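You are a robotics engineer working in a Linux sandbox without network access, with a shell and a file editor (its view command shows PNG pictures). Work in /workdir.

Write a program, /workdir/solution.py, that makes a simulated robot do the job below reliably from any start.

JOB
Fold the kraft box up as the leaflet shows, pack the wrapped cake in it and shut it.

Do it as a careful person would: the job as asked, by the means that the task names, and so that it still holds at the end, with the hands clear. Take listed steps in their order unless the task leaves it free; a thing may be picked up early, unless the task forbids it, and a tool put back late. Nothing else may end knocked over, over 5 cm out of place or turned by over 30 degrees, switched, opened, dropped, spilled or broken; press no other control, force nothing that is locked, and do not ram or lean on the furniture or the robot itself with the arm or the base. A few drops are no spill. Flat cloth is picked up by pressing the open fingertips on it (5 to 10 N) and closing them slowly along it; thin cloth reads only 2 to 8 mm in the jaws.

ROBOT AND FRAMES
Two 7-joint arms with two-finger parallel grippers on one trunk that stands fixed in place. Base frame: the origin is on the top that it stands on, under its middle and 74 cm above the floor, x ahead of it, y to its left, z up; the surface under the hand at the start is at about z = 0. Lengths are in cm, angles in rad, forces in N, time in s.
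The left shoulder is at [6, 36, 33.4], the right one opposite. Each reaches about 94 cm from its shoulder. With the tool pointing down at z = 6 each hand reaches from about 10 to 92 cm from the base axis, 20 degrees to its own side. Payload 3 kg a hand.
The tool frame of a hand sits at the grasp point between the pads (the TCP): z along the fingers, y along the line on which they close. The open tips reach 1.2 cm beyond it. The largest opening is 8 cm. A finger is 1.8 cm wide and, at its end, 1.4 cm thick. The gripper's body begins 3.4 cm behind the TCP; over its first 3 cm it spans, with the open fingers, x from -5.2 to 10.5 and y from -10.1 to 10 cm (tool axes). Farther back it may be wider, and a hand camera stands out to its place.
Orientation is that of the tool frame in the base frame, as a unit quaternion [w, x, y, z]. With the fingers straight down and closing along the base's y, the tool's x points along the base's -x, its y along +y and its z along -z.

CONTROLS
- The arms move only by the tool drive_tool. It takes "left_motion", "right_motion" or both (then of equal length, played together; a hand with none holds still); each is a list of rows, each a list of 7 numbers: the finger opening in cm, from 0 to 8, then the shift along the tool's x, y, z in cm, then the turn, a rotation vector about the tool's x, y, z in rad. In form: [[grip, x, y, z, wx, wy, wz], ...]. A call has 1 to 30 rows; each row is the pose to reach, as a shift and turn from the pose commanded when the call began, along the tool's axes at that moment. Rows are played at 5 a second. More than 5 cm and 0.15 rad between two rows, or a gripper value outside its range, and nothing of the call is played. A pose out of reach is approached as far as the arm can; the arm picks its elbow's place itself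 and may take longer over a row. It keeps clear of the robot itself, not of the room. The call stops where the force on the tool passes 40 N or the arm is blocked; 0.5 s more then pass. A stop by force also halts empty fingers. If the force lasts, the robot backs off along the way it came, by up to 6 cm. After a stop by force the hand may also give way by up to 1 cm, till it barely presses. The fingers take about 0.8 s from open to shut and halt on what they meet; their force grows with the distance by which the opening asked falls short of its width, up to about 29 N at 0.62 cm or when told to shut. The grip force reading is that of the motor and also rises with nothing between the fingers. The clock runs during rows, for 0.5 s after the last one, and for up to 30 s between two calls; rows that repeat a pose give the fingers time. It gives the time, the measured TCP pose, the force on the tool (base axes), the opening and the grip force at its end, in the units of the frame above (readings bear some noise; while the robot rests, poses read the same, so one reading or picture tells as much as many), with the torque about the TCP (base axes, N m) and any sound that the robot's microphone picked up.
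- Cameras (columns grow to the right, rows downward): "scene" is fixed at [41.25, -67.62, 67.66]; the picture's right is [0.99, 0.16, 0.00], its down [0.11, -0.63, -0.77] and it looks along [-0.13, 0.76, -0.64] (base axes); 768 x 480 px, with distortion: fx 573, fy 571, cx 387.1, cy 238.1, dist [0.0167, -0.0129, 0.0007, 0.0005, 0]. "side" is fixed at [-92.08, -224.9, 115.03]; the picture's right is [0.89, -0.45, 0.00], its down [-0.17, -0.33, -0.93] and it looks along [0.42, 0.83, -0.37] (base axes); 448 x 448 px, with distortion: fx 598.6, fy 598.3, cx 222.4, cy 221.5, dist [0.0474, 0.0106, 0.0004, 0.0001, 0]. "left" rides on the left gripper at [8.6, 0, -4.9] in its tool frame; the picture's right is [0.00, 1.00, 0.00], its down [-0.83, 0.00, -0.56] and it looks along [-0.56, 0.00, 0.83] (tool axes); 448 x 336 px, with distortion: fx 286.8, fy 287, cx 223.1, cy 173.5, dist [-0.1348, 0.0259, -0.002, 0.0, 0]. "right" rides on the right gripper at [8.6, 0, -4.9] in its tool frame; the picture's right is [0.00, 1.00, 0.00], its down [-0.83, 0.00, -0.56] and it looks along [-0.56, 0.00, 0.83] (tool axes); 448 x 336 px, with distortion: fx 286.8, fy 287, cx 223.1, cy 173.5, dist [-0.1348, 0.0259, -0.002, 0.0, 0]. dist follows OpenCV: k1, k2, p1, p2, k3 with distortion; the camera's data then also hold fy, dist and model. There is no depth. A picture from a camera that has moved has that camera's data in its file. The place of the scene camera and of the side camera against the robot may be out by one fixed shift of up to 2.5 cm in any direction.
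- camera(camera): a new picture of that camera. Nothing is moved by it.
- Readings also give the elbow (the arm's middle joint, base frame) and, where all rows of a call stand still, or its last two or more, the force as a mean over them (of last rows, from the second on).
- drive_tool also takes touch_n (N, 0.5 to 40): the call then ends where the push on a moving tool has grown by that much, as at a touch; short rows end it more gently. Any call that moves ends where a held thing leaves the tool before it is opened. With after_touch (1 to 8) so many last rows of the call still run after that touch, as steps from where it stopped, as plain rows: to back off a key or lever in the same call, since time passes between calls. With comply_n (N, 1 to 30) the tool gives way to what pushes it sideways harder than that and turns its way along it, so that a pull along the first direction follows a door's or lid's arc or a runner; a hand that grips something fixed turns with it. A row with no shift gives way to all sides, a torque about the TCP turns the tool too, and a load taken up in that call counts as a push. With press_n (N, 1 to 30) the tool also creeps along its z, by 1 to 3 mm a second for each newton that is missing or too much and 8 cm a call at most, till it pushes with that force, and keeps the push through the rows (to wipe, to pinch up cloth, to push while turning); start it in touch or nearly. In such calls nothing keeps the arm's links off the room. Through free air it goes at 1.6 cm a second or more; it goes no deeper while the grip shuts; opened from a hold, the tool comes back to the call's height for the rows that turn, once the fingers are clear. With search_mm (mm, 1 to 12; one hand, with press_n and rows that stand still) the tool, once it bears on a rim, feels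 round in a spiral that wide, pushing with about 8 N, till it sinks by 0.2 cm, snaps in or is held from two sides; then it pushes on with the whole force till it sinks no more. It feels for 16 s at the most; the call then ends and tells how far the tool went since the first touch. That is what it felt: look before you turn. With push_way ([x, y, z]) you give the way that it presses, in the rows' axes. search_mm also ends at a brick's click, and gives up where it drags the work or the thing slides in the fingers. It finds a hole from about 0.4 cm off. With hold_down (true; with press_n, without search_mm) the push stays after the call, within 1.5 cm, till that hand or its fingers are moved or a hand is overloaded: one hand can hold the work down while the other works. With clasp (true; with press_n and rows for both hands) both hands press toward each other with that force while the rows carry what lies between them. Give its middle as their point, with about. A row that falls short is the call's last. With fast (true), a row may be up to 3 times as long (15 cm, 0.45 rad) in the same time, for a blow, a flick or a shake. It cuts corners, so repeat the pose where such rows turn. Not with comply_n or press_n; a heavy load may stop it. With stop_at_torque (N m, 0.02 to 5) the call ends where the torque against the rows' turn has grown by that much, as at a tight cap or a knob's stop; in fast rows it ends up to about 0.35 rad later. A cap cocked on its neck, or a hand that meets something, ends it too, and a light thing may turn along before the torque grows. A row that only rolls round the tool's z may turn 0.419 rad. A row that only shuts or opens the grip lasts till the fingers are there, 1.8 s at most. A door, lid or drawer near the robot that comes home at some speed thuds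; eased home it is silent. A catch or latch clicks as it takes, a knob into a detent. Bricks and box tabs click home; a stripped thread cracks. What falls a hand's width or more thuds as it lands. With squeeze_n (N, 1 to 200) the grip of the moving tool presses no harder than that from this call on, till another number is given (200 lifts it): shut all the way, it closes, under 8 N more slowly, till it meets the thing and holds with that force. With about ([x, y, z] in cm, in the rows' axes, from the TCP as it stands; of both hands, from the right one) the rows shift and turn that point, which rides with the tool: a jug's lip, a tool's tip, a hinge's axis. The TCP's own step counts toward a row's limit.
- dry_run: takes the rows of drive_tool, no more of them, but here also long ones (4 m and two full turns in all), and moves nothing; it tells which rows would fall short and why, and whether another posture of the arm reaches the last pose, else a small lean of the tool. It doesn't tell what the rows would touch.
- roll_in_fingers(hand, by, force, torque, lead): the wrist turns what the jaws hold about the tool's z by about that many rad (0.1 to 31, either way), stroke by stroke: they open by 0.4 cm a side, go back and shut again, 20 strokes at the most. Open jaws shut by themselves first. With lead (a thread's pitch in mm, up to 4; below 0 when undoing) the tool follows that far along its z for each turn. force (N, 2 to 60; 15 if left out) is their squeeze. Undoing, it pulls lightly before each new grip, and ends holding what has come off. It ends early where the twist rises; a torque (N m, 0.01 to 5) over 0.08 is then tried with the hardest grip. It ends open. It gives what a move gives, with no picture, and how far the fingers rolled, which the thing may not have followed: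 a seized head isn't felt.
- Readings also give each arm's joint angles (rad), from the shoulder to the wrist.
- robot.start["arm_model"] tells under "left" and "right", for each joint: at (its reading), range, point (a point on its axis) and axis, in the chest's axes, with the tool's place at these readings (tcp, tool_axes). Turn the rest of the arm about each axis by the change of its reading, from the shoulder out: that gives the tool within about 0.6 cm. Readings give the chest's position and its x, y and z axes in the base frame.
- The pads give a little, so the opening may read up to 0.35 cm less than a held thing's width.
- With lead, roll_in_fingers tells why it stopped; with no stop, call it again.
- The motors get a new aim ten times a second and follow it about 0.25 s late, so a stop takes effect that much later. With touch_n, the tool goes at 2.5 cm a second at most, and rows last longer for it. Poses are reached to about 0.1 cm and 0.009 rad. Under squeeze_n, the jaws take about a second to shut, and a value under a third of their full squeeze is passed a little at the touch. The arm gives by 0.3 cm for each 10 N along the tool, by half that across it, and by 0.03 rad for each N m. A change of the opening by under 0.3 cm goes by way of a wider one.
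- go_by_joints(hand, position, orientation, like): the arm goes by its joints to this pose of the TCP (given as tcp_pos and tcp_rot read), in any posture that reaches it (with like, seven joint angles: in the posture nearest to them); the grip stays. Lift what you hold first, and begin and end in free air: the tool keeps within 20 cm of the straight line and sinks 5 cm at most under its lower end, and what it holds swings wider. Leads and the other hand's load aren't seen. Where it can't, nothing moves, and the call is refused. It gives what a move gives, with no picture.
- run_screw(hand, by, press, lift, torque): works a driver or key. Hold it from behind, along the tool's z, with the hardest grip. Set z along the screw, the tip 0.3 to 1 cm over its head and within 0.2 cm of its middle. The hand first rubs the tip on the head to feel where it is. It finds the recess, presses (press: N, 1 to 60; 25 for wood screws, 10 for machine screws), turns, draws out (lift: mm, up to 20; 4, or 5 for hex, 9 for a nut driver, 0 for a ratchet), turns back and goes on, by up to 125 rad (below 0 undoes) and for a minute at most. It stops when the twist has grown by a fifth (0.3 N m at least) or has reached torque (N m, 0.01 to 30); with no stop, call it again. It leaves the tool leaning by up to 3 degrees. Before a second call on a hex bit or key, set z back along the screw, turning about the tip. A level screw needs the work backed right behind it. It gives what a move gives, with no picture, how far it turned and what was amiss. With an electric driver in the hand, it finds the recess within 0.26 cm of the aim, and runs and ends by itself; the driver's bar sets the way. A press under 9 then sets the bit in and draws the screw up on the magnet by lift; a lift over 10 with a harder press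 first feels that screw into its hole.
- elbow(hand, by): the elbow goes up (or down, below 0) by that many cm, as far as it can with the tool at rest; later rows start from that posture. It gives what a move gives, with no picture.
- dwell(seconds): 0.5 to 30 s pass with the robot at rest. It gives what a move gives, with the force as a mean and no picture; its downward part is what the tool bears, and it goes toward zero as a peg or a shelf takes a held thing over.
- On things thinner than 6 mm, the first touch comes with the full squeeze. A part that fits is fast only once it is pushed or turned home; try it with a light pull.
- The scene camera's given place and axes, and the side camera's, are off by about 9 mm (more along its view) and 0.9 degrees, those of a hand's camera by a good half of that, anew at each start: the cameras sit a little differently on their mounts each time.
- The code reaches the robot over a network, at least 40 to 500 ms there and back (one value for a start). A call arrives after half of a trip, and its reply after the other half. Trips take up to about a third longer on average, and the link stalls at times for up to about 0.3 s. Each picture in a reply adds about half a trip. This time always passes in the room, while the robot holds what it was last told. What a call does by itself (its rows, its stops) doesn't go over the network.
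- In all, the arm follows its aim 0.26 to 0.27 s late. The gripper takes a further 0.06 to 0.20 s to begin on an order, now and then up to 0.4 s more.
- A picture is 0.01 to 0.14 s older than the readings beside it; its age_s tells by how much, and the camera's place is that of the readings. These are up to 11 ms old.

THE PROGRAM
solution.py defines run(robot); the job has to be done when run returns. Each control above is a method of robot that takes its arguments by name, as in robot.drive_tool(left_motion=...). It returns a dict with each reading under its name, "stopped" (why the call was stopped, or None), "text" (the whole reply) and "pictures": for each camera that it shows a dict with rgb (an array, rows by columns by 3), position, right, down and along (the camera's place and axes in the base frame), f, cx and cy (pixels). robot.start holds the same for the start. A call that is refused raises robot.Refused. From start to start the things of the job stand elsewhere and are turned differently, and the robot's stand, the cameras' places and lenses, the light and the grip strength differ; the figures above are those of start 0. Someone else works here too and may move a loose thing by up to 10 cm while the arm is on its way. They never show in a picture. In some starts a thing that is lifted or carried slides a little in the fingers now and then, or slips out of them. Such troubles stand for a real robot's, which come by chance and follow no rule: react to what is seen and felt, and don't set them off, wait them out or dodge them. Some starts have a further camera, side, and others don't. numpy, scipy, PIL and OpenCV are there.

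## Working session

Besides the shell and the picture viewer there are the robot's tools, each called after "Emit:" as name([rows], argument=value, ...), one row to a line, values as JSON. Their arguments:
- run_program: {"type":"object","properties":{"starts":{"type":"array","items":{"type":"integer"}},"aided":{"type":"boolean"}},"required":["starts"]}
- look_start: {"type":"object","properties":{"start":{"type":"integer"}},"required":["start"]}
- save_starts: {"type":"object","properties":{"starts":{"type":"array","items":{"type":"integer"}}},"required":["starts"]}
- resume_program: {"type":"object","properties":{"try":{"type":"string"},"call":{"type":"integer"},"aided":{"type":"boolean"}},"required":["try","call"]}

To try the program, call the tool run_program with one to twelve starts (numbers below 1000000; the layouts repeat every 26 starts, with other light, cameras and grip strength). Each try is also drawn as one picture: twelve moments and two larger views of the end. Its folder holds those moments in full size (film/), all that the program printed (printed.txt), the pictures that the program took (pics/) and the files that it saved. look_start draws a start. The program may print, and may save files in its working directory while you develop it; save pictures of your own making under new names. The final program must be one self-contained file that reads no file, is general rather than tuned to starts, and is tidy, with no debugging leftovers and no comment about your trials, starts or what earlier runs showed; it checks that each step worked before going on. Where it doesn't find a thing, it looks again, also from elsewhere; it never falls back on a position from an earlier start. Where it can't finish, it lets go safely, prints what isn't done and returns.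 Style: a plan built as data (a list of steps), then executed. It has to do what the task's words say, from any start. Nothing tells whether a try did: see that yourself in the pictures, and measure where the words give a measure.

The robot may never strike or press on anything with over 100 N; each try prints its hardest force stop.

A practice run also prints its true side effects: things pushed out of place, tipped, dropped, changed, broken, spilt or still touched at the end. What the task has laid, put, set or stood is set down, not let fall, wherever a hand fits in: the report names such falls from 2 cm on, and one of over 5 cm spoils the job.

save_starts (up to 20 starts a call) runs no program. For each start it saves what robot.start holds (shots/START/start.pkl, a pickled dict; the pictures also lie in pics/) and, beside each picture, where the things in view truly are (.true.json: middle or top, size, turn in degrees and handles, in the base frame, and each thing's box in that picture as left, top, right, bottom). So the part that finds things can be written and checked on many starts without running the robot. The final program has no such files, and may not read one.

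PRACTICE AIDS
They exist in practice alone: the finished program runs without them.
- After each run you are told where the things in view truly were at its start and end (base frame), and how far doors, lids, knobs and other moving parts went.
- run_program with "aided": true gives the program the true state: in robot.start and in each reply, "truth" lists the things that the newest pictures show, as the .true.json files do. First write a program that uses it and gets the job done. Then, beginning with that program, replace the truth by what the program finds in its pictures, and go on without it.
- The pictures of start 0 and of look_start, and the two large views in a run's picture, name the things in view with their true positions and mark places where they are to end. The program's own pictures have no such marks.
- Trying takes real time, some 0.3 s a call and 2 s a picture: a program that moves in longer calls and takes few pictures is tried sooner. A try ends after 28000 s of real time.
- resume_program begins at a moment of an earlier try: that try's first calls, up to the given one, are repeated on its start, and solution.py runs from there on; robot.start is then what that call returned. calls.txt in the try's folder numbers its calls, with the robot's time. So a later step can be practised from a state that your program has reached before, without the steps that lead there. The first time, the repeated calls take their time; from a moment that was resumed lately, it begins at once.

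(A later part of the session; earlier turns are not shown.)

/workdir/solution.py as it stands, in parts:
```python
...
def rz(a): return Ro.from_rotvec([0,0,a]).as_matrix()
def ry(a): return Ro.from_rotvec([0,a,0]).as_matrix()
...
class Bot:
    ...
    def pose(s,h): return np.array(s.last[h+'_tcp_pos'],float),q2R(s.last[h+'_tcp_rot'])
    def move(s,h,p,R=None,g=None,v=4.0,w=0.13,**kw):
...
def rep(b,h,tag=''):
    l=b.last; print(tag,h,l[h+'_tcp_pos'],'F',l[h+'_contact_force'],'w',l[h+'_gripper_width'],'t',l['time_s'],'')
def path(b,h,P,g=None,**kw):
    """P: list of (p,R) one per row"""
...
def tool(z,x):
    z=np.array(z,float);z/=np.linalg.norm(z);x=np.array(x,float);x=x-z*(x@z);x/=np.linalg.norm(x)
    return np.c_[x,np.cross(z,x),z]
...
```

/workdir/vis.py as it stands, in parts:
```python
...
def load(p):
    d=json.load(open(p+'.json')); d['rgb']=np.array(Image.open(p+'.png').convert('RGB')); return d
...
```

```bash
cd /workdir; for d in $(ls -d runs/* | tail -2); do echo $d; grep -v STOP $d/printed.txt; done
```

```text
runs/015_start35
x 0.0 1.24 [ 0.  0. -1.] [-0.3, -0.6, -0.2]
x 12.0 1.41 [ 0.207  0.004 -0.978] [-0.3, 0.4, 0.7]
x 25.0 1.5 [ 0.422  0.    -0.907] [0.1, -1.0, 0.5]
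x 42.0 1.5 [ 0.672  0.003 -0.741] [-0.5, -0.4, 0.8]
y 10.0 1.47 [ 0.001  0.173 -0.985] [0.3, 0.4, -0.2]
y 22.0 1.69 [ 0.     0.375 -0.927] [0.3, 0.1, -0.8]
 left [18.89, 11.73, 1.4] F [-3.5, 1.3, 18.5] w 0.01 t 39.7 
outer table [25.61 -0.13  1.25] [0.4 0.2 0.4] [0.0, -0.0, -0.0]
ready [ 2.559e+01 -1.000e-02  1.340e+00] [-0.5 -0.5 -0.3] [0.0, -0.0, -0.0]
touch [24.66 -0.09  1.33] [ 2.6 -0.8 -0.3] [0.0, -0.0, -0.0]
push [24.63 -0.09  1.33] [3.4 1.1 0.3] [0.0, -0.0, -0.0]
arc [24.63 -0.09  1.8 ] [ 2.6  2.  -0.4] [1.1, 0.7, 0.6]
arc [24.54 -0.12  2.66] [3.2 1.4 0.9] [1.5, 3.8, 3.8]
arc [24.29 -0.13  3.98] [ 2.  -1.3  0.7] [2.8, 7.8, 7.7]
arc [23.51 -0.1   5.64] [ 1.8 -0.2  1.2] [3.1, 14.7, 14.6]
rel [25.13 -0.18  6.59] [ 0.1 -0.1  0. ] [0.4, -0.0, 0.3]
rel [26.52 -0.12  7.89] [-0.3 -0.5 -0.4] [0.4, -0.0, 0.3]
pad table [20.   -0.02  1.38] [-0.6 -0.4 -0.7] [0.4, -0.0, 0.3]
ready [19.98 -0.08  1.46] [-0.1  0.8 -1.1] [0.4, -0.0, 0.3]
touch [19.32 -0.15  1.53] [ 0.3 -0.1  0.3] [0.5, -0.0, 0.3]
push [19.32 -0.15  1.52] [ 1.4 -0.6 -0.7] [0.5, -0.0, 0.3]
arc [19.24 -0.09  2.04] [-0.2  0.7 -0.1] [0.5, 0.1, 0.3]
arc [19.16 -0.09  2.87] [-0.6 -0.7  0.4] [0.5, 0.1, 0.3]
arc [18.95 -0.07  4.16] [-2.  -0.1  0. ] [0.5, 0.1, 0.3]
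arc [18.14 -0.08  5.79] [ 0.2 -0.2  0.1] [0.5, 0.1, 0.3]
rel [19.75  0.02  6.88] [ 1.1  0.1 -0.6] [0.5, 0.1, 0.3]
rel [2.123e+01 1.000e-02 7.990e+00] [0.2 0.3 0.6] [0.5, 0.1, 0.3]
runs/015_start9
x 0.0 1.23 [ 0.  0. -1.] [0.0, 0.1, -0.6]
x 12.0 1.39 [ 0.207  0.002 -0.978] [-0.5, -1.1, -0.1]
x 25.0 1.49 [ 0.422  0.002 -0.907] [0.1, 0.6, 0.4]
x 42.0 1.52 [ 0.659  0.003 -0.752] [0.2, 0.0, 0.7]
y 10.0 1.47 [-0.01   0.175 -0.984] [-0.1, 0.0, -0.8]
y 22.0 1.66 [-0.016  0.379 -0.925] [0.2, 0.5, 0.6]
 left [18.88, 11.51, 1.41] F [1.3, 1.5, 18.4] w 0.0 t 45.4 
outer table [25.67 -0.15  1.28] [ 0.6 -0.5  0.8] [0.0, -0.0, -0.0]
ready [25.57 -0.22  1.33] [ 0.3  0.3 -0.2] [0.0, -0.0, -0.0]
touch [24.84 -0.23  1.3 ] [-0.  -0.2  1.1] [0.0, -0.0, -0.0]
push [24.85 -0.22  1.3 ] [-0.1 -0.   0. ] [0.0, -0.0, -0.0]
arc [24.83 -0.19  1.83] [-0.5 -0.1  0.4] [0.0, -0.0, -0.0]
arc [24.54 -0.24  2.65] [ 0.1 -0.1  1.1] [0.0, -0.0, -0.0]
arc [24.33 -0.28  4.02] [-0.9 -0.   0.2] [0.0, -0.0, -0.0]
arc [23.65 -0.45  5.65] [ 0.2 -0.4  0. ] [0.0, -0.0, -0.0]
rel [25.27 -0.4   6.68] [ 0.5 -0.3  0.2] [0.0, -0.0, -0.0]
rel [26.75 -0.29  7.94] [-0.6 -0.4  0.7] [0.0, -0.0, -0.0]
pad table [20.09 -0.14  1.4 ] [-0.4 -0.   1. ] [0.0, -0.0, -0.0]
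ready [20.08 -0.26  1.5 ] [-0.1 -0.5  0.3] [0.0, -0.0, -0.0]
touch [19.3  -0.24  1.51] [-0.4  0.8 -0.2] [0.0, -0.0, -0.0]
push [19.28 -0.29  1.49] [ 3.4 -0.2  0. ] [0.0, -0.0, -0.0]
arc [19.14 -0.19  2.08] [-0.4 -0.1 -0.9] [0.2, 0.8, 0.8]
arc [19.08 -0.16  2.95] [-0.4 -1.3  0.9] [0.2, 0.8, 0.8]
arc [18.79 -0.31  4.22] [0.5 0.8 0.1] [0.2, 0.8, 0.8]
arc [18.06 -0.24  5.74] [-0.1 -1.2 -0.4] [0.2, 0.8, 0.8]
rel [19.72 -0.28  6.65] [-0.1  0.3  0.1] [0.2, 0.8, 0.8]
rel [21.22 -0.34  8.01] [ 0.3 -0.4 -0.7] [0.2, 0.8, 0.8]
```

Emit:
save_starts(starts=[35,61,87,113])

```text
shots/35: start.pkl, pics/000_scene.true.json, pics/000_right.true.json, pics/000_left.true.json, pics/000_side.true.json
shots/61: start.pkl, pics/000_scene.true.json, pics/000_right.true.json, pics/000_left.true.json, pics/000_side.true.json
shots/87: start.pkl, pics/000_scene.true.json, pics/000_right.true.json, pics/000_left.true.json, pics/000_side.true.json
shots/113: start.pkl, pics/000_scene.true.json, pics/000_right.true.json, pics/000_left.true.json, pics/000_side.true.json
```

```bash
cd /workdir
cat > mk.py <<'E'
import sys,glob,pickle
tab={}
for f in glob.glob('shots/*/start.pkl'):
    d=pickle.load(open(f,'rb')); tab[round(float(d['pictures']['scene']['position'][0]*1000+d['pictures']['scene']['position'][1]),1)]=int(f.split('/')[1])
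s=''.join(open(f).read()+'\n' for f in sys.argv[1:])
s+=f'''
def which(robot):
    p=robot.start['pictures']['scene']['position']; return {tab!r}.get(round(float(p[0]*1000+p[1]),1))
'''
open('solution.py','w').write(s)
E
cat > e1.py <<'E'
def run(robot):
    S=which(robot); LOG=open('log.txt','w')
    import builtins
    globals()['print']=lambda *a,**k: builtins.print(*a,file=LOG,flush=True)
    b=Bot(robot)
    c=np.array([18.1,8.8,0]); B=rz(np.radians(-58.6))
    W=lambda u,v,z:c+B@np.array([u,v,z])
    def now():
        tr=b.last['truth']; tr=tr['things'] if isinstance(tr,dict) else tr
        d={x['name']:x.get('now') for x in tr}
        return [d.get('kraft box '+n) for n in(('right lid wing','lid') if S in(9,113) else ('right outer wall','right wall top','right inner wall'))]
    def st(tag):
        [print('   !!',l[:150]) for l in b.last['text'].split('\n') if not l.startswith(('left_','right_','chest','time_s','right joints','stop'))]
        print(tag,np.round(B.T@(b.pose('right')[0]-c),2).tolist(),(B.T@b.last['right_contact_force']).round(1).tolist(),b.last['right_gripper_width'],b.last['right_grip_force'],now())
    b.move('right',[38,-18,20],g=0)
    b.move('left',[40,25,28])
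    RL=B@tool([0,0,-1],[-1,0,0])
    hu,hv=(-7,20) if S in (9,113) else (-4,2)
    b.move('left',W(hu,hv,8),RL,g=0)
    b.move('left',W(hu,hv,2));b.move('left',W(hu,hv,1),v=0.2,touch_n=3)
    b.move('left',b.cmd['left'][0],press_n=20,hold_down=True); rep(b,'left')
    def at(cu,v,cz,t,s=-1):
        R=tool([-np.sin(t),0,-np.cos(t)],[s,0,0]); return (W(*(np.array([cu,v,cz])-R@[-0.9*s,0,1.2])),B@R)
    if S in (9,113):
        R=B@tool([0,0,-1],[1,0,0]); v=20.1; u0=14.0
        b.move('right',W(u0,v,6),R,g=8); robot.camera(camera='right')
        b.move('right',W(u0,v,1.6));b.move('right',W(u0,v,1.29),v=0.1); st('down')
        path(b,'right',[b.cmd['right']]*8,g=0,squeeze_n=3 if S==9 else 6); st('pinch')
        r=5.4;a0=0
        for a in (10,25,45,60):
            path(b,'right',[(W(7.75+0.9+r*np.cos(x),v,1.29+r*np.sin(x)),R) for x in np.radians(np.linspace(a0,a,5)[1:])]); a0=a; st('arc%d'%a)
        path(b,'right',[b.cmd['right']]*4,g=8); b.move('right',W(16,v,7));st('rel')
        if now()[0]<3: return
        def corner(a,r=4,t=0.8,s=-1): a=np.radians(a); return at(7.75+r*np.cos(a),v,0.1+r*np.sin(a),t,s)
        b.move('right',W(15.5,v,3),g=0,squeeze_n=200); b.move('right',*at(14.6,v,0.2,0,1),v=0.7)
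        path(b,'right',[corner(a,6.4-3*min(1,a/60),0.45*a/90,1) for a in np.linspace(3,90,20)]); st('f90')
        b.move('right',*at(14.5,v,3,0.3,1),v=1); st('rel')
        b.last=robot.dwell(seconds=5); st('rel+5')
        b.move('right',W(16,v-8,16),B@tool([0,0,-1],[0,-1,0]))
        b.move('right',*at(15,v,10,0.4));b.move('right',*at(15,v,1.7,0.8))
        b.move('right',*corner(30,5),v=0.5)
        for ang in (120,150,168):
            path(b,'right',[corner(a) for a in np.linspace(35,ang,12)]); st('fold%d'%ang)
            path(b,'right',[corner(a) for a in np.linspace(ang,35,8)]);st('  rel')
        b.last=robot.dwell(seconds=10);st('  rel+10')
        return
    if S==35:
        R=B@ry(0.04)@tool([0,0,-1],[0,-1,0]); print(B.T@R)
        u=23.3-3.4
        b.move('right',W(u,0,5),R,g=8); robot.camera(camera='right')
        z0=1.23+0.04*5.45+0.05
        b.move('right',W(u,0,2));b.move('right',W(u,0,z0),v=0.1); st('ready')
        path(b,'right',[b.cmd['right']]*8,g=0,squeeze_n=1.5); st('pinch')
        for du,z in((0,0.5),(0,1.5),(0.3,3),(1,4.5),(2,6)):
            b.move('right',W(u-du,0,z0+z),v=0.4); st('lift')
    else:
        R=B@ry(-0.02)@tool([0,0,-1],[0,-1,0]) if S==61 else B@tool([0,0,-1],[1,0,0]); off=1.45 if S==61 else 0.9
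        b.move('right',W(24+off,0,5),R,g=0 if S==61 else 6); robot.camera(camera='right')
        z0=1.33 if S==61 else 1.3
        b.move('right',W(24+off,0,2));b.move('right',W(24+off,0,z0),v=0.1); st('ready')
        u=23.25+off+0.05+(0.2 if S==87 else 0)
        for k in range(6):
            u-=0.08; path(b,'right',[(W(u,0,z0),R)]*3); st('push')
            if (B.T@b.last['right_contact_force'])[0]>2.3: break
        L=9;a0=0
        for a in (0.15,0.5,0.8,1.0,1.2):
            path(b,'right',[(W(u-L+L*np.cos(x),0,z0+L*np.sin(x)*(1-0.1*x)),R) for x in np.linspace(a0,a,5)[1:]]); st('arc'); a0=a
        b.move('right',W(u,0,12)); st('rel')
        b.last=robot.dwell(seconds=5); st('rel')
E
sleep 5
```

```text
(no output)
```

```bash
cd /workdir; python3 mk.py lib0.py e1.py
```

```text
(no output)
```

Emit:
run_program(starts=[9,35,61,87], aided=true)

```text
start 9: the program ran to its end; ended at 36 s after 17 calls; force stops 0; side effects: kraft lid is still touched; kraft left dust is still touched; picture: runs/017_start9/film.png
truly, at the start (base frame, cm): kraft box middle [18.1, 8.8, 0.1], turned -59.0 degrees; wrapped cake middle [21.5, -27.0, 2.7], turned -89.0 degrees; kraft box inside top [18.4, 9.1, 0.2], turned -59.0 degrees; kraft box tuck flap middle [42.5, 23.7, 0.1], turned to -0.0 degrees (shut 90.0, open 0.0); kraft box lid middle [34.5, 18.9, 0.1], turned to -0.0 degrees (shut 90.0, open 0.0); box leaflet middle [59.7, 2.7, 13.3], turned -99.0 degrees; kraft box right lid wing middle [40.1, 9.9, 0.1], turned to 0.0 degrees (shut 90.0, open 0.0); kraft box left lid wing middle [29.2, 27.9, 0.1], turned to 0.0 degrees (shut 90.0, open 0.0); kraft box back wall middle [26.4, 13.9, 0.1], turned to -0.0 degrees (shut 90.0, open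 0.0); kraft box right back ear middle [32.0, 4.3, 0.1], turned to 0.0 degrees (shut 90.0, open 0.0); kraft box left back ear middle [20.5, 23.3, 0.1], turned to 0.0 degrees (shut 90.0, open 0.0); kraft box right inner wall middle [28.4, -8.1, 0.1], turned to 0.0 degrees (shut 90.0, open 0.0); cake tray middle [21.5, -27.0, 0.6], turned -89.0 degrees; kraft box right wall top middle [26.4, -4.9, 0.1], turned to 0.0 degrees (shut 90.0, open 0.0)
truly, at the end (base frame, cm): kraft box middle [18.1, 8.9, 0.1], turned -59.0 degrees; wrapped cake middle [21.5, -27.0, 2.7], turned -89.0 degrees; kraft box inside top [18.4, 9.1, 0.2], turned -59.0 degrees; kraft box left lid wing middle [29.2, 27.9, 0.1], turned to 0.2 degrees (shut 90.0, open 0.0); kraft box lid middle [34.6, 18.9, 0.1], turned to 0.0 degrees (shut 90.0, open 0.0); kraft box right lid wing middle [40.1, 9.9, 0.1], turned to -0.0 degrees (shut 90.0, open 0.0); kraft box tuck flap middle [42.5, 23.7, 0.1], turned to 0.1 degrees (shut 90.0, open 0.0); kraft box left back ear middle [20.5, 23.3, 0.1], turned to 0.1 degrees (shut 90.0, open 0.0); kraft box back wall middle [26.4, 13.9, 0.1], turned to -0.0 degrees (shut 90.0, open 0.0); kraft box right back ear middle [32.0, 4.3, 0.1], turned to -0.0 degrees (shut 90.0, open 0.0); box leaflet middle [59.7, 2.7, 13.3], turned -99.0 degrees; kraft box left outer wall middle [11.7, 19.3, 0.1], turned to 0.0 degrees (shut 90.0, open 0.0); kraft box right wall top middle [26.4, -4.9, 0.1], turned to -0.0 degrees (shut 90.0, open 0.0); kraft box right inner wall middle [28.3, -8.1, 0.1], turned to -0.0 degrees (shut 90.0, open 0.0); kraft box right outer wall middle [24.4, -1.6, 0.1], turned to -0.0 degrees (shut 90.0, open 0.0); kraft box left wall top middle [9.7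, 22.6, 0.1], turned to -0.0 degrees (shut 90.0, open 0.0)
truly, parts that move: kraft box tuck flap turns from 90 (shut) to 0 (open) degrees: -0 at the start, -0 to 0.1 on the way, 0.1 at the end; kraft box lid turns from 90 (shut) to 0 (open) degrees: -0 at the start, -0 to -0 on the way, 0 at the end; kraft box right lid wing turns from 90 (shut) to 0 (open) degrees: 0 at the start, 0 to 0 on the way, -0 at the end; kraft box left lid wing turns from 90 (shut) to 0 (open) degrees: 0 at the start, 0 to 0.2 on the way, 0.2 at the end; kraft box back wall turns from 90 (shut) to 0 (open) degrees: -0 at the start, -0 to -0 on the way, -0 at the end; kraft box right back ear turns from 90 (shut) to 0 (open) degrees: 0 at the start, 0 to 0 on the way, -0 at the end; kraft box left back ear turns from 90 (shut) to 0 (open) degrees: 0 at the start, 0 to 0.1 on the way, 0.1 at the end; kraft box right inner wall turns from 90 (shut) to 0 (open) degrees: 0 at the start, 0 to 0 on the way, -0 at the end

start 35: the program ran to its end; ended at 29 s after 16 calls; force stops 0; side effects: kraft is still touched; picture: runs/017_start35/film.png
truly, at the start (base frame, cm): kraft box middle [18.1, 8.8, 0.1], turned -59.0 degrees; wrapped cake middle [21.5, -27.1, 2.7], turned -89.0 degrees; kraft box inside top [18.4, 9.0, 0.2], turned -59.0 degrees; box leaflet middle [59.7, 2.7, 13.3], turned -99.0 degrees; kraft box tuck flap middle [42.5, 23.7, 0.1], turned to -0.0 degrees (shut 90.0, open 0.0); kraft box right lid wing middle [40.1, 9.9, 0.1], turned to 0.0 degrees (shut 90.0, open 0.0); kraft box lid middle [34.6, 18.9, 0.1], turned to -0.0 degrees (shut 90.0, open 0.0); kraft box left lid wing middle [29.2, 27.9, 0.1], turned to 0.0 degrees (shut 90.0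, open 0.0); kraft box right back ear middle [32.0, 4.3, 0.1], turned to 0.0 degrees (shut 90.0, open 0.0); kraft box back wall middle [26.4, 13.9, 0.1], turned to -0.0 degrees (shut 90.0, open 0.0); kraft box left back ear middle [20.5, 23.3, 0.1], turned to 0.0 degrees (shut 90.0, open 0.0)
truly, at the end (base frame, cm): kraft box middle [18.1, 8.9, 0.1], turned -59.0 degrees; wrapped cake middle [21.5, -27.1, 2.7], turned -89.0 degrees; kraft box inside top [18.4, 9.1, 0.2], turned -59.0 degrees; kraft box right inner wall middle [28.3, -8.1, 0.3], turned to 1.1 degrees (shut 90.0, open 0.0); kraft box right wall top middle [26.4, -4.8, 0.2], turned to 1.1 degrees (shut 90.0, open 0.0); kraft box back wall middle [26.4, 13.9, 0.1], turned to 0.0 degrees (shut 90.0, open 0.0); kraft box left outer wall middle [11.7, 19.3, 0.1], turned to 0.0 degrees (shut 90.0, open 0.0); kraft box right outer wall middle [24.4, -1.6, 0.1], turned to 0.4 degrees (shut 90.0, open 0.0); kraft box left back ear middle [20.5, 23.3, 0.1], turned to 0.0 degrees (shut 90.0, open 0.0); kraft box left wall top middle [9.7, 22.6, 0.1], turned to -0.0 degrees (shut 90.0, open 0.0); kraft box front wall middle [9.8, 3.9, 0.1], turned to 0.0 degrees (shut 90.0, open 0.0); kraft box left front ear middle [4.1, 13.4, 0.1], turned to 0.0 degrees (shut 90.0, open 0.0); kraft box right front ear middle [15.6, -5.6, 0.1], turned to -0.0 degrees (shut 90.0, open 0.0); kraft box right back ear middle [32.0, 4.3, 0.1], turned to 0.0 degrees (shut 90.0, open 0.0); kraft box left inner wall middle [7.8, 25.8, 0.1], turned to -0.0 degrees (shut 90.0, open 0.0); kraft box lid middle [34.5, 18.9, 0.1], turned to -0.0 degrees (shut 90.0, open 0.0)
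truly, parts that move: kraft box tuck flap turns from 90 (shut) to 0 (open) degrees: -0 at the start, -0 to -0 on the way, -0 at the end; kraft box right lid wing turns from 90 (shut) to 0 (open) degrees: 0 at the start, 0 to 0 on the way, 0 at the end; kraft box lid turns from 90 (shut) to 0 (open) degrees: -0 at the start, -0 to -0 on the way, -0 at the end; kraft box left lid wing turns from 90 (shut) to 0 (open) degrees: 0 at the start, 0 to 0 on the way, 0 at the end; kraft box right back ear turns from 90 (shut) to 0 (open) degrees: 0 at the start, 0 to 0 on the way, 0 at the end; kraft box back wall turns from 90 (shut) to 0 (open) degrees: -0 at the start, -0 to -0 on the way, 0 at the end; kraft box left back ear turns from 90 (shut) to 0 (open) degrees: 0 at the start, 0 to 0 on the way, 0 at the end; kraft box right inner wall turns from 90 (shut) to 0 (open) degrees: 0 at the start, 0 to 1.3 on the way, 1.1 at the end

start 61: the program ran to its end; ended at 38 s after 23 calls; force stops 0; side effects: kraft is still touched; picture: runs/017_start61/film.png
truly, at the start (base frame, cm): kraft box middle [18.1, 8.8, 0.1], turned -59.0 degrees; wrapped cake middle [21.5, -27.0, 2.7], turned -89.0 degrees; kraft box inside top [18.4, 9.1, 0.2], turned -59.0 degrees; box leaflet middle [59.7, 2.7, 13.3], turned -99.0 degrees; kraft box tuck flap middle [42.5, 23.7, 0.1], turned to -0.0 degrees (shut 90.0, open 0.0); kraft box right lid wing middle [40.1, 9.9, 0.1], turned to 0.0 degrees (shut 90.0, open 0.0); kraft box lid middle [34.5, 18.9, 0.1], turned to -0.0 degrees (shut 90.0, open 0.0); kraft box left lid wing middle [29.2, 27.9, 0.1], turned to 0.0 degrees (shut 90.0, open 0.0); kraft box right inner wall middle [28.4, -8.1, 0.1],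 turned to 0.0 degrees (shut 90.0, open 0.0); kraft box right back ear middle [32.0, 4.3, 0.1], turned to 0.0 degrees (shut 90.0, open 0.0); kraft box back wall middle [26.4, 13.9, 0.1], turned to -0.0 degrees (shut 90.0, open 0.0); cake tray middle [21.5, -27.0, 0.6], turned -89.0 degrees
truly, at the end (base frame, cm): kraft box middle [18.1, 8.8, 0.1], turned -59.0 degrees; wrapped cake middle [21.5, -27.0, 2.7], turned -89.0 degrees; kraft box inside top [18.5, 9.1, 0.2], turned -59.0 degrees; kraft box left outer wall middle [11.8, 19.3, 0.1], turned to 0.0 degrees (shut 90.0, open 0.0); kraft box back wall middle [26.4, 13.9, 0.1], turned to 0.0 degrees (shut 90.0, open 0.0); kraft box left back ear middle [20.5, 23.3, 0.1], turned to 0.0 degrees (shut 90.0, open 0.0); kraft box left wall top middle [9.8, 22.5, 0.1], turned to -0.0 degrees (shut 90.0, open 0.0); kraft box front wall middle [9.9, 3.8, 0.1], turned to 0.0 degrees (shut 90.0, open 0.0); kraft box right inner wall middle [28.4, -8.1, 0.1], turned to -0.0 degrees (shut 90.0, open 0.0); kraft box left front ear middle [4.2, 13.4, 0.1], turned to 0.0 degrees (shut 90.0, open 0.0); kraft box right wall top middle [26.4, -4.9, 0.1], turned to -0.0 degrees (shut 90.0, open 0.0); kraft box left inner wall middle [7.8, 25.8, 0.1], turned to -0.0 degrees (shut 90.0, open 0.0); kraft box right outer wall middle [24.4, -1.6, 0.1], turned to 0.0 degrees (shut 90.0, open 0.0); kraft box right back ear middle [32.0, 4.3, 0.1], turned to 0.0 degrees (shut 90.0, open 0.0); kraft box lid middle [34.6, 18.9, 0.1], turned to -0.0 degrees (shut 90.0, open 0.0); kraft box left lid wing middle [29.2, 27.9, 0.1], turned to 0.0 degrees (shut 90.0, open 0.0)
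truly, parts that move: kraft box tuck flap turns from 90 (shut) to 0 (open) degrees: -0 at the start, -0 to -0 on the way, -0 at the end; kraft box right lid wing turns from 90 (shut) to 0 (open) degrees: 0 at the start, 0 to 0 on the way, 0 at the end; kraft box lid turns from 90 (shut) to 0 (open) degrees: -0 at the start, -0 to -0 on the way, -0 at the end; kraft box left lid wing turns from 90 (shut) to 0 (open) degrees: 0 at the start, 0 to 0 on the way, 0 at the end; kraft box right inner wall turns from 90 (shut) to 0 (open) degrees: 0 at the start, 0 to 0 on the way, -0 at the end; kraft box right back ear turns from 90 (shut) to 0 (open) degrees: 0 at the start, 0 to 0 on the way, 0 at the end; kraft box back wall turns from 90 (shut) to 0 (open) degrees: -0 at the start, -0 to -0 on the way, 0 at the end; kraft box right wall top turns from 90 (shut) to 0 (open) degrees: 0 at the start, 0 to 0 on the way, -0 at the end

start 87: the program ran to its end; ended at 31 s after 18 calls; force stops 0; side effects: kraft is still touched; picture: runs/017_start87/film.png
truly, at the start (base frame, cm): kraft box middle [18.1, 8.8, 0.1], turned -59.0 degrees; wrapped cake middle [21.5, -27.1, 2.7], turned -89.0 degrees; kraft box inside top [18.4, 9.0, 0.2], turned -59.0 degrees; kraft box tuck flap middle [42.5, 23.7, 0.1], turned to -0.0 degrees (shut 90.0, open 0.0); box leaflet middle [59.7, 2.7, 13.3], turned -99.0 degrees; kraft box lid middle [34.6, 18.9, 0.1], turned to -0.0 degrees (shut 90.0, open 0.0); kraft box right lid wing middle [40.1, 9.9, 0.1], turned to 0.0 degrees (shut 90.0, open 0.0); kraft box left lid wing middle [29.2, 27.9, 0.1], turned to 0.0 degrees (shut 90.0, open 0.0); kraft box right inner wall middle [28.3, -8.1, 0.1], turned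 to 0.0 degrees (shut 90.0, open 0.0); cake tray middle [21.5, -27.1, 0.6], turned -89.0 degrees; kraft box back wall middle [26.4, 13.9, 0.1], turned to -0.0 degrees (shut 90.0, open 0.0); kraft box right wall top middle [26.4, -4.9, 0.1], turned to 0.0 degrees (shut 90.0, open 0.0); kraft box right back ear middle [32.0, 4.3, 0.1], turned to 0.0 degrees (shut 90.0, open 0.0); kraft box left back ear middle [20.5, 23.3, 0.1], turned to 0.0 degrees (shut 90.0, open 0.0)
truly, at the end (base frame, cm): kraft box middle [18.1, 8.8, 0.1], turned -59.0 degrees; wrapped cake middle [21.5, -27.1, 2.7], turned -89.0 degrees; kraft box inside top [18.4, 9.0, 0.2], turned -59.0 degrees; kraft box left outer wall middle [11.8, 19.3, 0.1], turned to 0.0 degrees (shut 90.0, open 0.0); kraft box back wall middle [26.4, 13.9, 0.1], turned to 0.0 degrees (shut 90.0, open 0.0); kraft box left back ear middle [20.5, 23.3, 0.1], turned to 0.0 degrees (shut 90.0, open 0.0); kraft box left wall top middle [9.8, 22.5, 0.1], turned to -0.0 degrees (shut 90.0, open 0.0); kraft box front wall middle [9.8, 3.8, 0.1], turned to 0.0 degrees (shut 90.0, open 0.0); kraft box right inner wall middle [28.4, -8.1, 0.2], turned to 0.0 degrees (shut 90.0, open 0.0); kraft box left front ear middle [4.2, 13.4, 0.1], turned to 0.0 degrees (shut 90.0, open 0.0); kraft box right wall top middle [26.4, -4.9, 0.2], turned to 0.1 degrees (shut 90.0, open 0.0); kraft box left inner wall middle [7.8, 25.8, 0.1], turned to -0.0 degrees (shut 90.0, open 0.0); kraft box right outer wall middle [24.4, -1.6, 0.1], turned to 0.4 degrees (shut 90.0, open 0.0); kraft box right back ear middle [32.0, 4.3, 0.1], turned to 0.0 degrees (shut 90.0, open 0.0); kraft box lid middle [34.6, 18.8, 0.1], turned to -0.0 degrees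 (shut 90.0, open 0.0); kraft box left lid wing middle [29.2, 27.9, 0.1], turned to 0.0 degrees (shut 90.0, open 0.0)
truly, parts that move: kraft box tuck flap turns from 90 (shut) to 0 (open) degrees: -0 at the start, -0 to -0 on the way, -0 at the end; kraft box lid turns from 90 (shut) to 0 (open) degrees: -0 at the start, -0 to -0 on the way, -0 at the end; kraft box right lid wing turns from 90 (shut) to 0 (open) degrees: 0 at the start, 0 to 0 on the way, 0 at the end; kraft box left lid wing turns from 90 (shut) to 0 (open) degrees: 0 at the start, 0 to 0 on the way, 0 at the end; kraft box right inner wall turns from 90 (shut) to 0 (open) degrees: 0 at the start, 0 to 0 on the way, 0 at the end; kraft box back wall turns from 90 (shut) to 0 (open) degrees: -0 at the start, -0 to -0 on the way, 0 at the end; kraft box right wall top turns from 90 (shut) to 0 (open) degrees: 0 at the start, 0 to 0.1 on the way, 0.1 at the end; kraft box right back ear turns from 90 (shut) to 0 (open) degrees: 0 at the start, 0 to 0 on the way, 0 at the end
```

```bash
cd /workdir; for d in $(ls -d runs/* | tail -4); do echo $d; grep -v STOP $d/log.txt; done
```

```text
runs/017_start35
 left [17.84, 13.21, 1.43] F [-0.9, -0.4, 16.2] w 0.0 t 9.8 
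[[ 2.25726910e-17 -9.99200107e-01 -3.99893342e-02]
 [-1.00000000e+00  8.92632060e-19 -2.44444702e-18]
 [ 0.00000000e+00  3.99893342e-02 -9.99200107e-01]]
ready [19.82, -0.04, 1.52] [0.1, 0.3, -0.6] 7.99 0.2 [0.0, -0.0, -0.0]
pinch [19.96, -0.0, 1.44] [5.1, -0.1, 0.7] 6.57 2.8 [0.0, 0.0, 0.0]
lift [19.94, -0.04, 1.91] [4.8, -0.8, 0.8] 6.57 2.4 [0.4, 1.3, 1.3]
lift [19.81, -0.05, 2.96] [0.9, 0.9, -0.4] 5.01 0.1 [0.4, 1.1, 1.1]
lift [19.56, -0.07, 4.37] [-0.5, -1.2, 0.4] 2.92 0.0 [0.4, 1.1, 1.1]
lift [18.88, -0.05, 5.92] [-0.2, -0.8, 0.3] 0.06 0.1 [0.4, 1.1, 1.1]
lift [17.9, -0.16, 7.49] [-0.6, 0.6, -0.3] 0.01 6.1 [0.4, 1.1, 1.1]
runs/017_start61
 left [17.77, 13.26, 1.41] F [-4.0, 0.0, 19.0] w 0.01 t 10.7 
ready [25.45, -0.11, 1.45] [0.3, 0.1, -0.1] 0.0 18.9 [0.0, -0.0, -0.0]
push [24.74, -0.16, 1.48] [1.2, -0.1, -0.3] 0.0 19.8 [0.0, -0.0, -0.0]
push [24.63, -0.13, 1.45] [-0.3, -0.9, -0.6] 0.0 19.1 [0.0, -0.0, -0.0]
push [24.56, -0.08, 1.47] [-0.9, 0.3, 0.0] 0.0 19.8 [0.0, -0.0, -0.0]
push [24.46, -0.06, 1.46] [-1.5, 0.4, 0.3] 0.0 19.2 [0.0, -0.0, -0.0]
push [24.34, -0.11, 1.48] [0.5, 0.0, -0.4] 0.0 19.6 [0.0, -0.0, -0.0]
push [24.27, -0.1, 1.51] [-0.3, 0.7, 0.1] 0.0 19.2 [0.0, -0.0, -0.0]
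arc [24.28, -0.14, 2.82] [-0.2, 0.8, 0.4] 0.0 19.9 [0.0, -0.0, -0.0]
arc [23.2, -0.15, 5.51] [-0.5, 0.5, -0.3] 0.0 19.2 [0.0, -0.0, -0.0]
arc [21.53, -0.16, 7.41] [0.0, 0.8, 0.6] 0.0 19.6 [0.0, -0.0, -0.0]
arc [20.11, -0.12, 8.28] [-0.1, -0.4, 0.5] 0.0 19.7 [0.0, -0.0, -0.0]
arc [18.47, -0.14, 8.85] [-0.8, -0.2, -0.7] 0.0 19.8 [0.0, -0.0, -0.0]
rel [24.32, -0.14, 12.17] [0.1, -0.2, -0.2] 0.0 19.7 [0.0, -0.0, -0.0]
rel [24.31, -0.15, 12.16] [-0.2, -0.2, -0.1] 0.0 19.4 [0.0, -0.0, -0.0]
runs/017_start87
 left [17.67, 13.23, 1.41] F [-4.4, 0.1, 15.8] w 0.01 t 9.1 
ready [24.74, -0.0, 1.4] [-0.4, 0.6, 0.0] 5.98 0.2 [0.0, -0.0, -0.0]
push [24.34, -0.09, 1.4] [3.3, -0.1, 0.2] 5.98 0.1 [0.0, -0.0, -0.0]
arc [24.19, -0.04, 2.68] [0.1, 0.6, 0.8] 5.98 0.1 [0.4, 0.1, 0.0]
arc [23.24, -0.07, 5.45] [0.3, -0.8, -0.8] 5.98 0.0 [0.4, 0.1, 0.0]
arc [21.67, -0.13, 7.34] [0.1, -0.2, -0.2] 5.98 0.1 [0.4, 0.1, 0.0]
arc [20.11, -0.14, 8.11] [1.3, -0.3, -0.5] 5.98 0.0 [0.4, 0.1, 0.0]
arc [18.51, -0.02, 8.77] [-0.5, -0.5, -0.2] 5.98 0.0 [0.4, 0.1, 0.0]
rel [24.33, 0.02, 12.13] [-0.4, 0.3, 0.7] 5.98 0.0 [0.4, 0.1, 0.0]
rel [24.4, -0.02, 12.1] [0.1, -0.6, 0.0] 5.98 0.0 [0.4, 0.1, 0.0]
runs/017_start9
 left [31.47, 25.27, 1.42] F [-2.9, 1.1, 17.9] w 0.0 t 10.8 
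down [14.02, 19.9, 1.44] [0.2, 0.3, -0.7] 7.95 0.1 [-0.0, 0.0]
pinch [14.07, 19.93, 1.45] [1.0, -0.0, -0.3] 0.02 0.0 [-0.0, 0.0]
arc10 [14.06, 19.92, 2.36] [-0.4, -0.1, -0.9] 0.02 0.1 [-0.0, 0.0]
arc25 [13.62, 19.98, 3.67] [0.3, -1.0, -0.5] 0.02 0.1 [-0.0, 0.0]
arc45 [12.51, 19.92, 5.28] [-0.3, 0.2, -0.6] 0.02 0.0 [-0.0, 0.0]
arc60 [11.37, 19.97, 6.07] [-0.2, 0.7, -0.4] 0.02 0.1 [-0.0, 0.0]
rel [15.99, 19.98, 7.16] [0.3, 0.6, 0.0] 8.0 0.0 [-0.0, 0.0]
```

```bash
cd /workdir
cat >> lib0.py <<'E'
def settle(b,h,p,R,tol=0.025,n=4):
    for k in range(n):
        q,Q=b.pose(h)
        if np.abs(q-p).max()<2*tol and abs(q[2]-p[2])<tol: break
        b.cmd[h]=(q,Q); path(b,h,[(np.array(p),R)]*2)
    b.cmd[h]=b.pose(h)
E
python3 - <<'E'
s=open('e1.py').read()
s=s.replace("if S in(9,113) else","if S!=35 else").replace("if S in (9,113) else","if S!=35 else")
i=s.index("    if S in (9,113):\n")
s=s[:i]+'''    if S!=35:
        v=20.6
        if S==9:
            R=B@tool([0,0,-1],[1,0,0]); off=0.9
            b.move('right',W(14.6+off,v,6),R,g=0); robot.camera(camera='right')
            b.move('right',W(14.4+off,v,2));settle(b,'right',W(14.4+off,v,1.5),R,n=1);settle(b,'right',W(14.4+off,v,1.30),R); st('ready')
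            u=14.1+off-0.35
            b.move('right',W(u,v,1.3),v=0.2); st('push')
            r=u-off-7.75;a0=0
            for a in (5,20,45,70):
                path(b,'right',[(W(7.75+off+r*np.cos(x),v,1.3+r*np.sin(x)),R) for x in np.radians(np.linspace(a0,a,5)[1:])]); a0=a; st('arc%d'%a)
            b.move('right',b.cmd['right'][0]+[0,0,1]);st('rel')
        else:
            R=B@tool([0,0,-1],[1,0,0]); v=20.1; u0=13.9
            b.move('right',W(u0,v,6),R,g=8); robot.camera(camera='right')
            b.move('right',W(u0,v,2));settle(b,'right',W(u0,v,1.5),R,n=1);settle(b,'right',W(u0,v,1.30),R); st('down')
            path(b,'right',[b.cmd['right']]*8,g=0,squeeze_n=6); st('pinch')
            r=5.3;a0=0
            for a in (10,25,45,60):
                path(b,'right',[(W(7.75+0.9+r*np.cos(x),v,1.29+r*np.sin(x)),R) for x in np.radians(np.linspace(a0,a,5)[1:])]); a0=a; st('arc%d'%a)
            path(b,'right',[b.cmd['right']]*4,g=8); st('rel')
        b.move('right',W(16,v,8));st('rel')
        if now()[0]<5: return
        def corner(a,r=4,t=0.8,s=-1): a=np.radians(a); return at(7.75+r*np.cos(a),v,0.1+r*np.sin(a),t,s)
        b.move('right',W(15.5,v,3),g=0,squeeze_n=200); b.move('right',*at(14.6,v,0.3,0,1),v=0.7)
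        path(b,'right',[corner(a,6.4-3*min(1,a/60),0.45*a/90,1) for a in np.linspace(3,90,20)]); st('f90')
        b.move('right',*at(14.5,v,3,0.3,1),v=1); st('rel')
        b.last=robot.dwell(seconds=5); st('rel+5')
        b.move('right',W(16,v-8,16),B@tool([0,0,-1],[0,-1,0]))
        b.move('right',*at(15,v,10,0.4));b.move('right',*at(15,v,1.7,0.8))
        b.move('right',*corner(30,5),v=0.5)
        for ang in (120,150,168):
            path(b,'right',[corner(a) for a in np.linspace(35,ang,12)]); st('fold%d'%ang)
            path(b,'right',[corner(a) for a in np.linspace(ang,35,8)]);st('  rel')
        b.last=robot.dwell(seconds=10);st('  rel+10')
    else:
        R=B@ry(-0.02)@tool([0,0,-1],[0,-1,0]); off=1.45
        b.move('right',W(24+off,0,5),R,g=0); robot.camera(camera='right')
        z0=1.32
        b.move('right',W(23.6+off,0,2));settle(b,'right',W(23.6+off,0,1.5),R,n=1);settle(b,'right',W(23.6+off,0,z0),R); st('ready')
        u=23.2+off-0.25
        b.move('right',W(u,0,z0),v=0.2); st('push')
        L=9;a0=0
        for a in (0.15,0.5,0.8,1.0,1.2):
            path(b,'right',[(W(u-L+L*np.cos(x),0,z0+L*np.sin(x)*(1-0.1*x)),R) for x in np.linspace(a0,a,5)[1:]]); st('arc'); a0=a
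        b.move('right',W(u,0,12)); st('rel')
        b.last=robot.dwell(seconds=5); st('rel')
'''
open('e1.py','w').write(s)
E
python3 mk.py lib0.py e1.py
```

```text
(no output)
```

Emit:
run_program(starts=[9,35,61], aided=true)

```text
start 9: the program ran to its end; ended at 85 s after 37 calls; force stops 0; side effects: kraft lid is still touched; kraft left dust is still touched; picture: runs/018_start9/film.png
truly, at the start (base frame, cm): kraft box middle [18.1, 8.8, 0.1], turned -59.0 degrees; wrapped cake middle [21.5, -27.0, 2.7], turned -89.0 degrees; kraft box inside top [18.4, 9.1, 0.2], turned -59.0 degrees; kraft box tuck flap middle [42.5, 23.7, 0.1], turned to -0.0 degrees (shut 90.0, open 0.0); kraft box lid middle [34.5, 18.9, 0.1], turned to -0.0 degrees (shut 90.0, open 0.0); box leaflet middle [59.7, 2.7, 13.3], turned -99.0 degrees; kraft box right lid wing middle [40.1, 9.9, 0.1], turned to 0.0 degrees (shut 90.0, open 0.0); kraft box left lid wing middle [29.2, 27.9, 0.1], turned to 0.0 degrees (shut 90.0, open 0.0); kraft box back wall middle [26.4, 13.9, 0.1], turned to -0.0 degrees (shut 90.0, open 0.0); kraft box right back ear middle [32.0, 4.3, 0.1], turned to 0.0 degrees (shut 90.0, open 0.0); kraft box left back ear middle [20.5, 23.3, 0.1], turned to 0.0 degrees (shut 90.0, open 0.0); kraft box right inner wall middle [28.4, -8.1, 0.1], turned to 0.0 degrees (shut 90.0, open 0.0); cake tray middle [21.5, -27.0, 0.6], turned -89.0 degrees; kraft box right wall top middle [26.4, -4.9, 0.1], turned to 0.0 degrees (shut 90.0, open 0.0)
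truly, at the end (base frame, cm): kraft box middle [18.2, 8.9, 0.1], turned -58.0 degrees; wrapped cake middle [21.5, -27.0, 2.7], turned -89.0 degrees; kraft box inside top [18.5, 9.1, 0.2], turned -58.0 degrees; kraft box left lid wing middle [29.2, 28.0, 0.1], turned to 0.3 degrees (shut 90.0, open 0.0); kraft box lid middle [34.6, 19.0, 0.1], turned to 0.0 degrees (shut 90.0, open 0.0); kraft box tuck flap middle [42.5, 23.8, 0.1], turned to 0.2 degrees (shut 90.0, open 0.0); kraft box left back ear middle [20.5, 23.3, 0.1], turned to 0.1 degrees (shut 90.0, open 0.0); kraft box right back ear middle [32.1, 4.4, 0.1], turned to 0.2 degrees (shut 90.0, open 0.0); kraft box right lid wing middle [39.8, 10.7, 2.0], turned to 43.2 degrees (shut 90.0, open 0.0); kraft box back wall middle [26.4, 13.9, 0.1], turned to -0.0 degrees (shut 90.0, open 0.0); kraft box right wall top middle [26.6, -4.8, 0.1], turned to -0.0 degrees (shut 90.0, open 0.0); kraft box right inner wall middle [28.6, -8.0, 0.1], turned to -0.0 degrees (shut 90.0, open 0.0); kraft box right outer wall middle [24.6, -1.5, 0.1], turned to -0.0 degrees (shut 90.0, open 0.0); box leaflet middle [59.7, 2.7, 13.3], turned -99.0 degrees; kraft box left outer wall middle [11.8, 19.2, 0.1], turned to 0.0 degrees (shut 90.0, open 0.0); kraft box left wall top middle [9.8, 22.5, 0.1], turned to -0.0 degrees (shut 90.0, open 0.0)
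truly, parts that move: kraft box tuck flap turns from 90 (shut) to 0 (open) degrees: -0 at the start, -0 to 0.3 on the way, 0.2 at the end; kraft box lid turns from 90 (shut) to 0 (open) degrees: -0 at the start, -0 to -0 on the way, 0 at the end; kraft box right lid wing turns from 90 (shut) to 0 (open) degrees: 0 at the start, 0 to 89.2 on the way, 43.2 at the end; kraft box left lid wing turns from 90 (shut) to 0 (open) degrees: 0 at the start, 0 to 0.3 on the way, 0.3 at the end; kraft box back wall turns from 90 (shut) to 0 (open) degrees: -0 at the start, -0 to -0 on the way, -0 at the end; kraft box right back ear turns from 90 (shut) to 0 (open) degrees: 0 at the start, 0 to 0.2 on the way, 0.2 at the end; kraft box left back ear turns from 90 (shut) to 0 (open) degrees: 0 at the start, 0 to 0.1 on the way, 0.1 at the end; kraft box right inner wall turns from 90 (shut) to 0 (open) degrees: 0 at the start, 0 to 0 on the way, -0 at the end

start 35: the program ran to its end; ended at 33 s after 22 calls; force stops 0; side effects: kraft is still touched; picture: runs/018_start35/film.png
truly, at the start (base frame, cm): kraft box middle [18.1, 8.8, 0.1], turned -59.0 degrees; wrapped cake middle [21.5, -27.1, 2.7], turned -89.0 degrees; kraft box inside top [18.4, 9.0, 0.2], turned -59.0 degrees; box leaflet middle [59.7, 2.7, 13.3], turned -99.0 degrees; kraft box tuck flap middle [42.5, 23.7, 0.1], turned to -0.0 degrees (shut 90.0, open 0.0); kraft box right lid wing middle [40.1, 9.9, 0.1], turned to 0.0 degrees (shut 90.0, open 0.0); kraft box lid middle [34.6, 18.9, 0.1], turned to -0.0 degrees (shut 90.0, open 0.0); kraft box left lid wing middle [29.2, 27.9, 0.1], turned to 0.0 degrees (shut 90.0, open 0.0); kraft box right back ear middle [32.0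, 4.3, 0.1], turned to 0.0 degrees (shut 90.0, open 0.0); kraft box back wall middle [26.4, 13.9, 0.1], turned to -0.0 degrees (shut 90.0, open 0.0); kraft box left back ear middle [20.5, 23.3, 0.1], turned to 0.0 degrees (shut 90.0, open 0.0)
truly, at the end (base frame, cm): kraft box middle [18.1, 8.8, 0.1], turned -59.0 degrees; wrapped cake middle [21.5, -27.1, 2.7], turned -89.0 degrees; kraft box inside top [18.4, 9.0, 0.2], turned -59.0 degrees; kraft box left outer wall middle [11.8, 19.3, 0.1], turned to 0.0 degrees (shut 90.0, open 0.0); kraft box back wall middle [26.4, 13.9, 0.1], turned to 0.0 degrees (shut 90.0, open 0.0); kraft box left back ear middle [20.5, 23.3, 0.1], turned to 0.0 degrees (shut 90.0, open 0.0); kraft box right inner wall middle [28.3, -8.0, 1.1], turned to 5.3 degrees (shut 90.0, open 0.0); kraft box left wall top middle [9.8, 22.5, 0.1], turned to -0.0 degrees (shut 90.0, open 0.0); kraft box front wall middle [9.8, 3.8, 0.1], turned to 0.0 degrees (shut 90.0, open 0.0); kraft box left front ear middle [4.2, 13.4, 0.1], turned to 0.0 degrees (shut 90.0, open 0.0); kraft box right wall top middle [26.4, -4.9, 0.1], turned to 10.0 degrees (shut 90.0, open 0.0); kraft box left inner wall middle [7.8, 25.8, 0.1], turned to -0.0 degrees (shut 90.0, open 0.0); kraft box right outer wall middle [24.4, -1.6, 0.1], turned to 0.0 degrees (shut 90.0, open 0.0); kraft box right back ear middle [32.0, 4.3, 0.1], turned to 0.0 degrees (shut 90.0, open 0.0); kraft box lid middle [34.6, 18.8, 0.1], turned to -0.0 degrees (shut 90.0, open 0.0); kraft box left lid wing middle [29.2, 27.9, 0.1], turned to 0.0 degrees (shut 90.0, open 0.0)
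truly, parts that move: kraft box tuck flap turns from 90 (shut) to 0 (open) degrees: -0 at the start, -0 to -0 on the way, -0 at the end; kraft box right lid wing turns from 90 (shut) to 0 (open) degrees: 0 at the start, 0 to 0 on the way, 0 at the end; kraft box lid turns from 90 (shut) to 0 (open) degrees: -0 at the start, -0 to -0 on the way, -0 at the end; kraft box left lid wing turns from 90 (shut) to 0 (open) degrees: 0 at the start, 0 to 0 on the way, 0 at the end; kraft box right back ear turns from 90 (shut) to 0 (open) degrees: 0 at the start, 0 to 0 on the way, 0 at the end; kraft box back wall turns from 90 (shut) to 0 (open) degrees: -0 at the start, -0 to -0 on the way, 0 at the end; kraft box left back ear turns from 90 (shut) to 0 (open) degrees: 0 at the start, 0 to 0 on the way, 0 at the end; kraft box right inner wall turns from 90 (shut) to 0 (open) degrees: 0 at the start, 0 to 23 on the way, 5.3 at the end

start 61: the program ran to its end; ended at 40 s after 21 calls; force stops 0; side effects: kraft lid is still touched; kraft left dust is still touched; picture: runs/018_start61/film.png
truly, at the start (base frame, cm): kraft box middle [18.1, 8.8, 0.1], turned -59.0 degrees; wrapped cake middle [21.5, -27.0, 2.7], turned -89.0 degrees; kraft box inside top [18.4, 9.1, 0.2], turned -59.0 degrees; box leaflet middle [59.7, 2.7, 13.3], turned -99.0 degrees; kraft box tuck flap middle [42.5, 23.7, 0.1], turned to -0.0 degrees (shut 90.0, open 0.0); kraft box right lid wing middle [40.1, 9.9, 0.1], turned to 0.0 degrees (shut 90.0, open 0.0); kraft box lid middle [34.5, 18.9, 0.1], turned to -0.0 degrees (shut 90.0, open 0.0); kraft box left lid wing middle [29.2, 27.9, 0.1], turned to 0.0 degrees (shut 90.0, open 0.0); kraft box right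 inner wall middle [28.4, -8.1, 0.1], turned to 0.0 degrees (shut 90.0, open 0.0); kraft box right back ear middle [32.0, 4.3, 0.1], turned to 0.0 degrees (shut 90.0, open 0.0); kraft box back wall middle [26.4, 13.9, 0.1], turned to -0.0 degrees (shut 90.0, open 0.0); cake tray middle [21.5, -27.0, 0.6], turned -89.0 degrees
truly, at the end (base frame, cm): kraft box middle [17.9, 9.0, 0.1], turned -59.0 degrees; wrapped cake middle [21.5, -27.0, 2.7], turned -89.0 degrees; kraft box inside top [18.3, 9.2, 0.2], turned -59.0 degrees; kraft box left lid wing middle [29.2, 28.0, 0.1], turned to 0.3 degrees (shut 90.0, open 0.0); kraft box lid middle [34.5, 18.9, 0.1], turned to 0.0 degrees (shut 90.0, open 0.0); kraft box right lid wing middle [40.0, 10.0, 0.1], turned to 0.8 degrees (shut 90.0, open 0.0); kraft box tuck flap middle [42.4, 23.7, 0.1], turned to 0.1 degrees (shut 90.0, open 0.0); kraft box left back ear middle [20.4, 23.4, 0.1], turned to 0.1 degrees (shut 90.0, open 0.0); kraft box back wall middle [26.3, 14.0, 0.1], turned to -0.0 degrees (shut 90.0, open 0.0); kraft box right back ear middle [31.8, 4.4, 0.1], turned to -0.0 degrees (shut 90.0, open 0.0); box leaflet middle [59.7, 2.7, 13.3], turned -99.0 degrees; kraft box left outer wall middle [11.7, 19.5, 0.1], turned to 0.0 degrees (shut 90.0, open 0.0); kraft box right wall top middle [26.2, -4.7, 0.1], turned to -0.0 degrees (shut 90.0, open 0.0); kraft box right inner wall middle [28.1, -8.0, 0.1], turned to -0.0 degrees (shut 90.0, open 0.0); kraft box right outer wall middle [24.2, -1.4, 0.1], turned to -0.0 degrees (shut 90.0, open 0.0); kraft box left wall top middle [9.7, 22.8, 0.1], turned to -0.0 degrees (shut 90.0, open 0.0)
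truly, parts that move: kraft box tuck flap turns from 90 (shut) to 0 (open) degrees: -0 at the start, -0 to 0.1 on the way, 0.1 at the end; kraft box right lid wing turns from 90 (shut) to 0 (open) degrees: 0 at the start, 0 to 0.8 on the way, 0.8 at the end; kraft box lid turns from 90 (shut) to 0 (open) degrees: -0 at the start, -0 to -0 on the way, 0 at the end; kraft box left lid wing turns from 90 (shut) to 0 (open) degrees: 0 at the start, 0 to 0.3 on the way, 0.3 at the end; kraft box right inner wall turns from 90 (shut) to 0 (open) degrees: 0 at the start, 0 to 0 on the way, -0 at the end; kraft box right back ear turns from 90 (shut) to 0 (open) degrees: 0 at the start, 0 to 0 on the way, -0 at the end; kraft box back wall turns from 90 (shut) to 0 (open) degrees: -0 at the start, -0 to -0 on the way, -0 at the end; kraft box right wall top turns from 90 (shut) to 0 (open) degrees: 0 at the start, 0 to 0 on the way, -0 at the end
```

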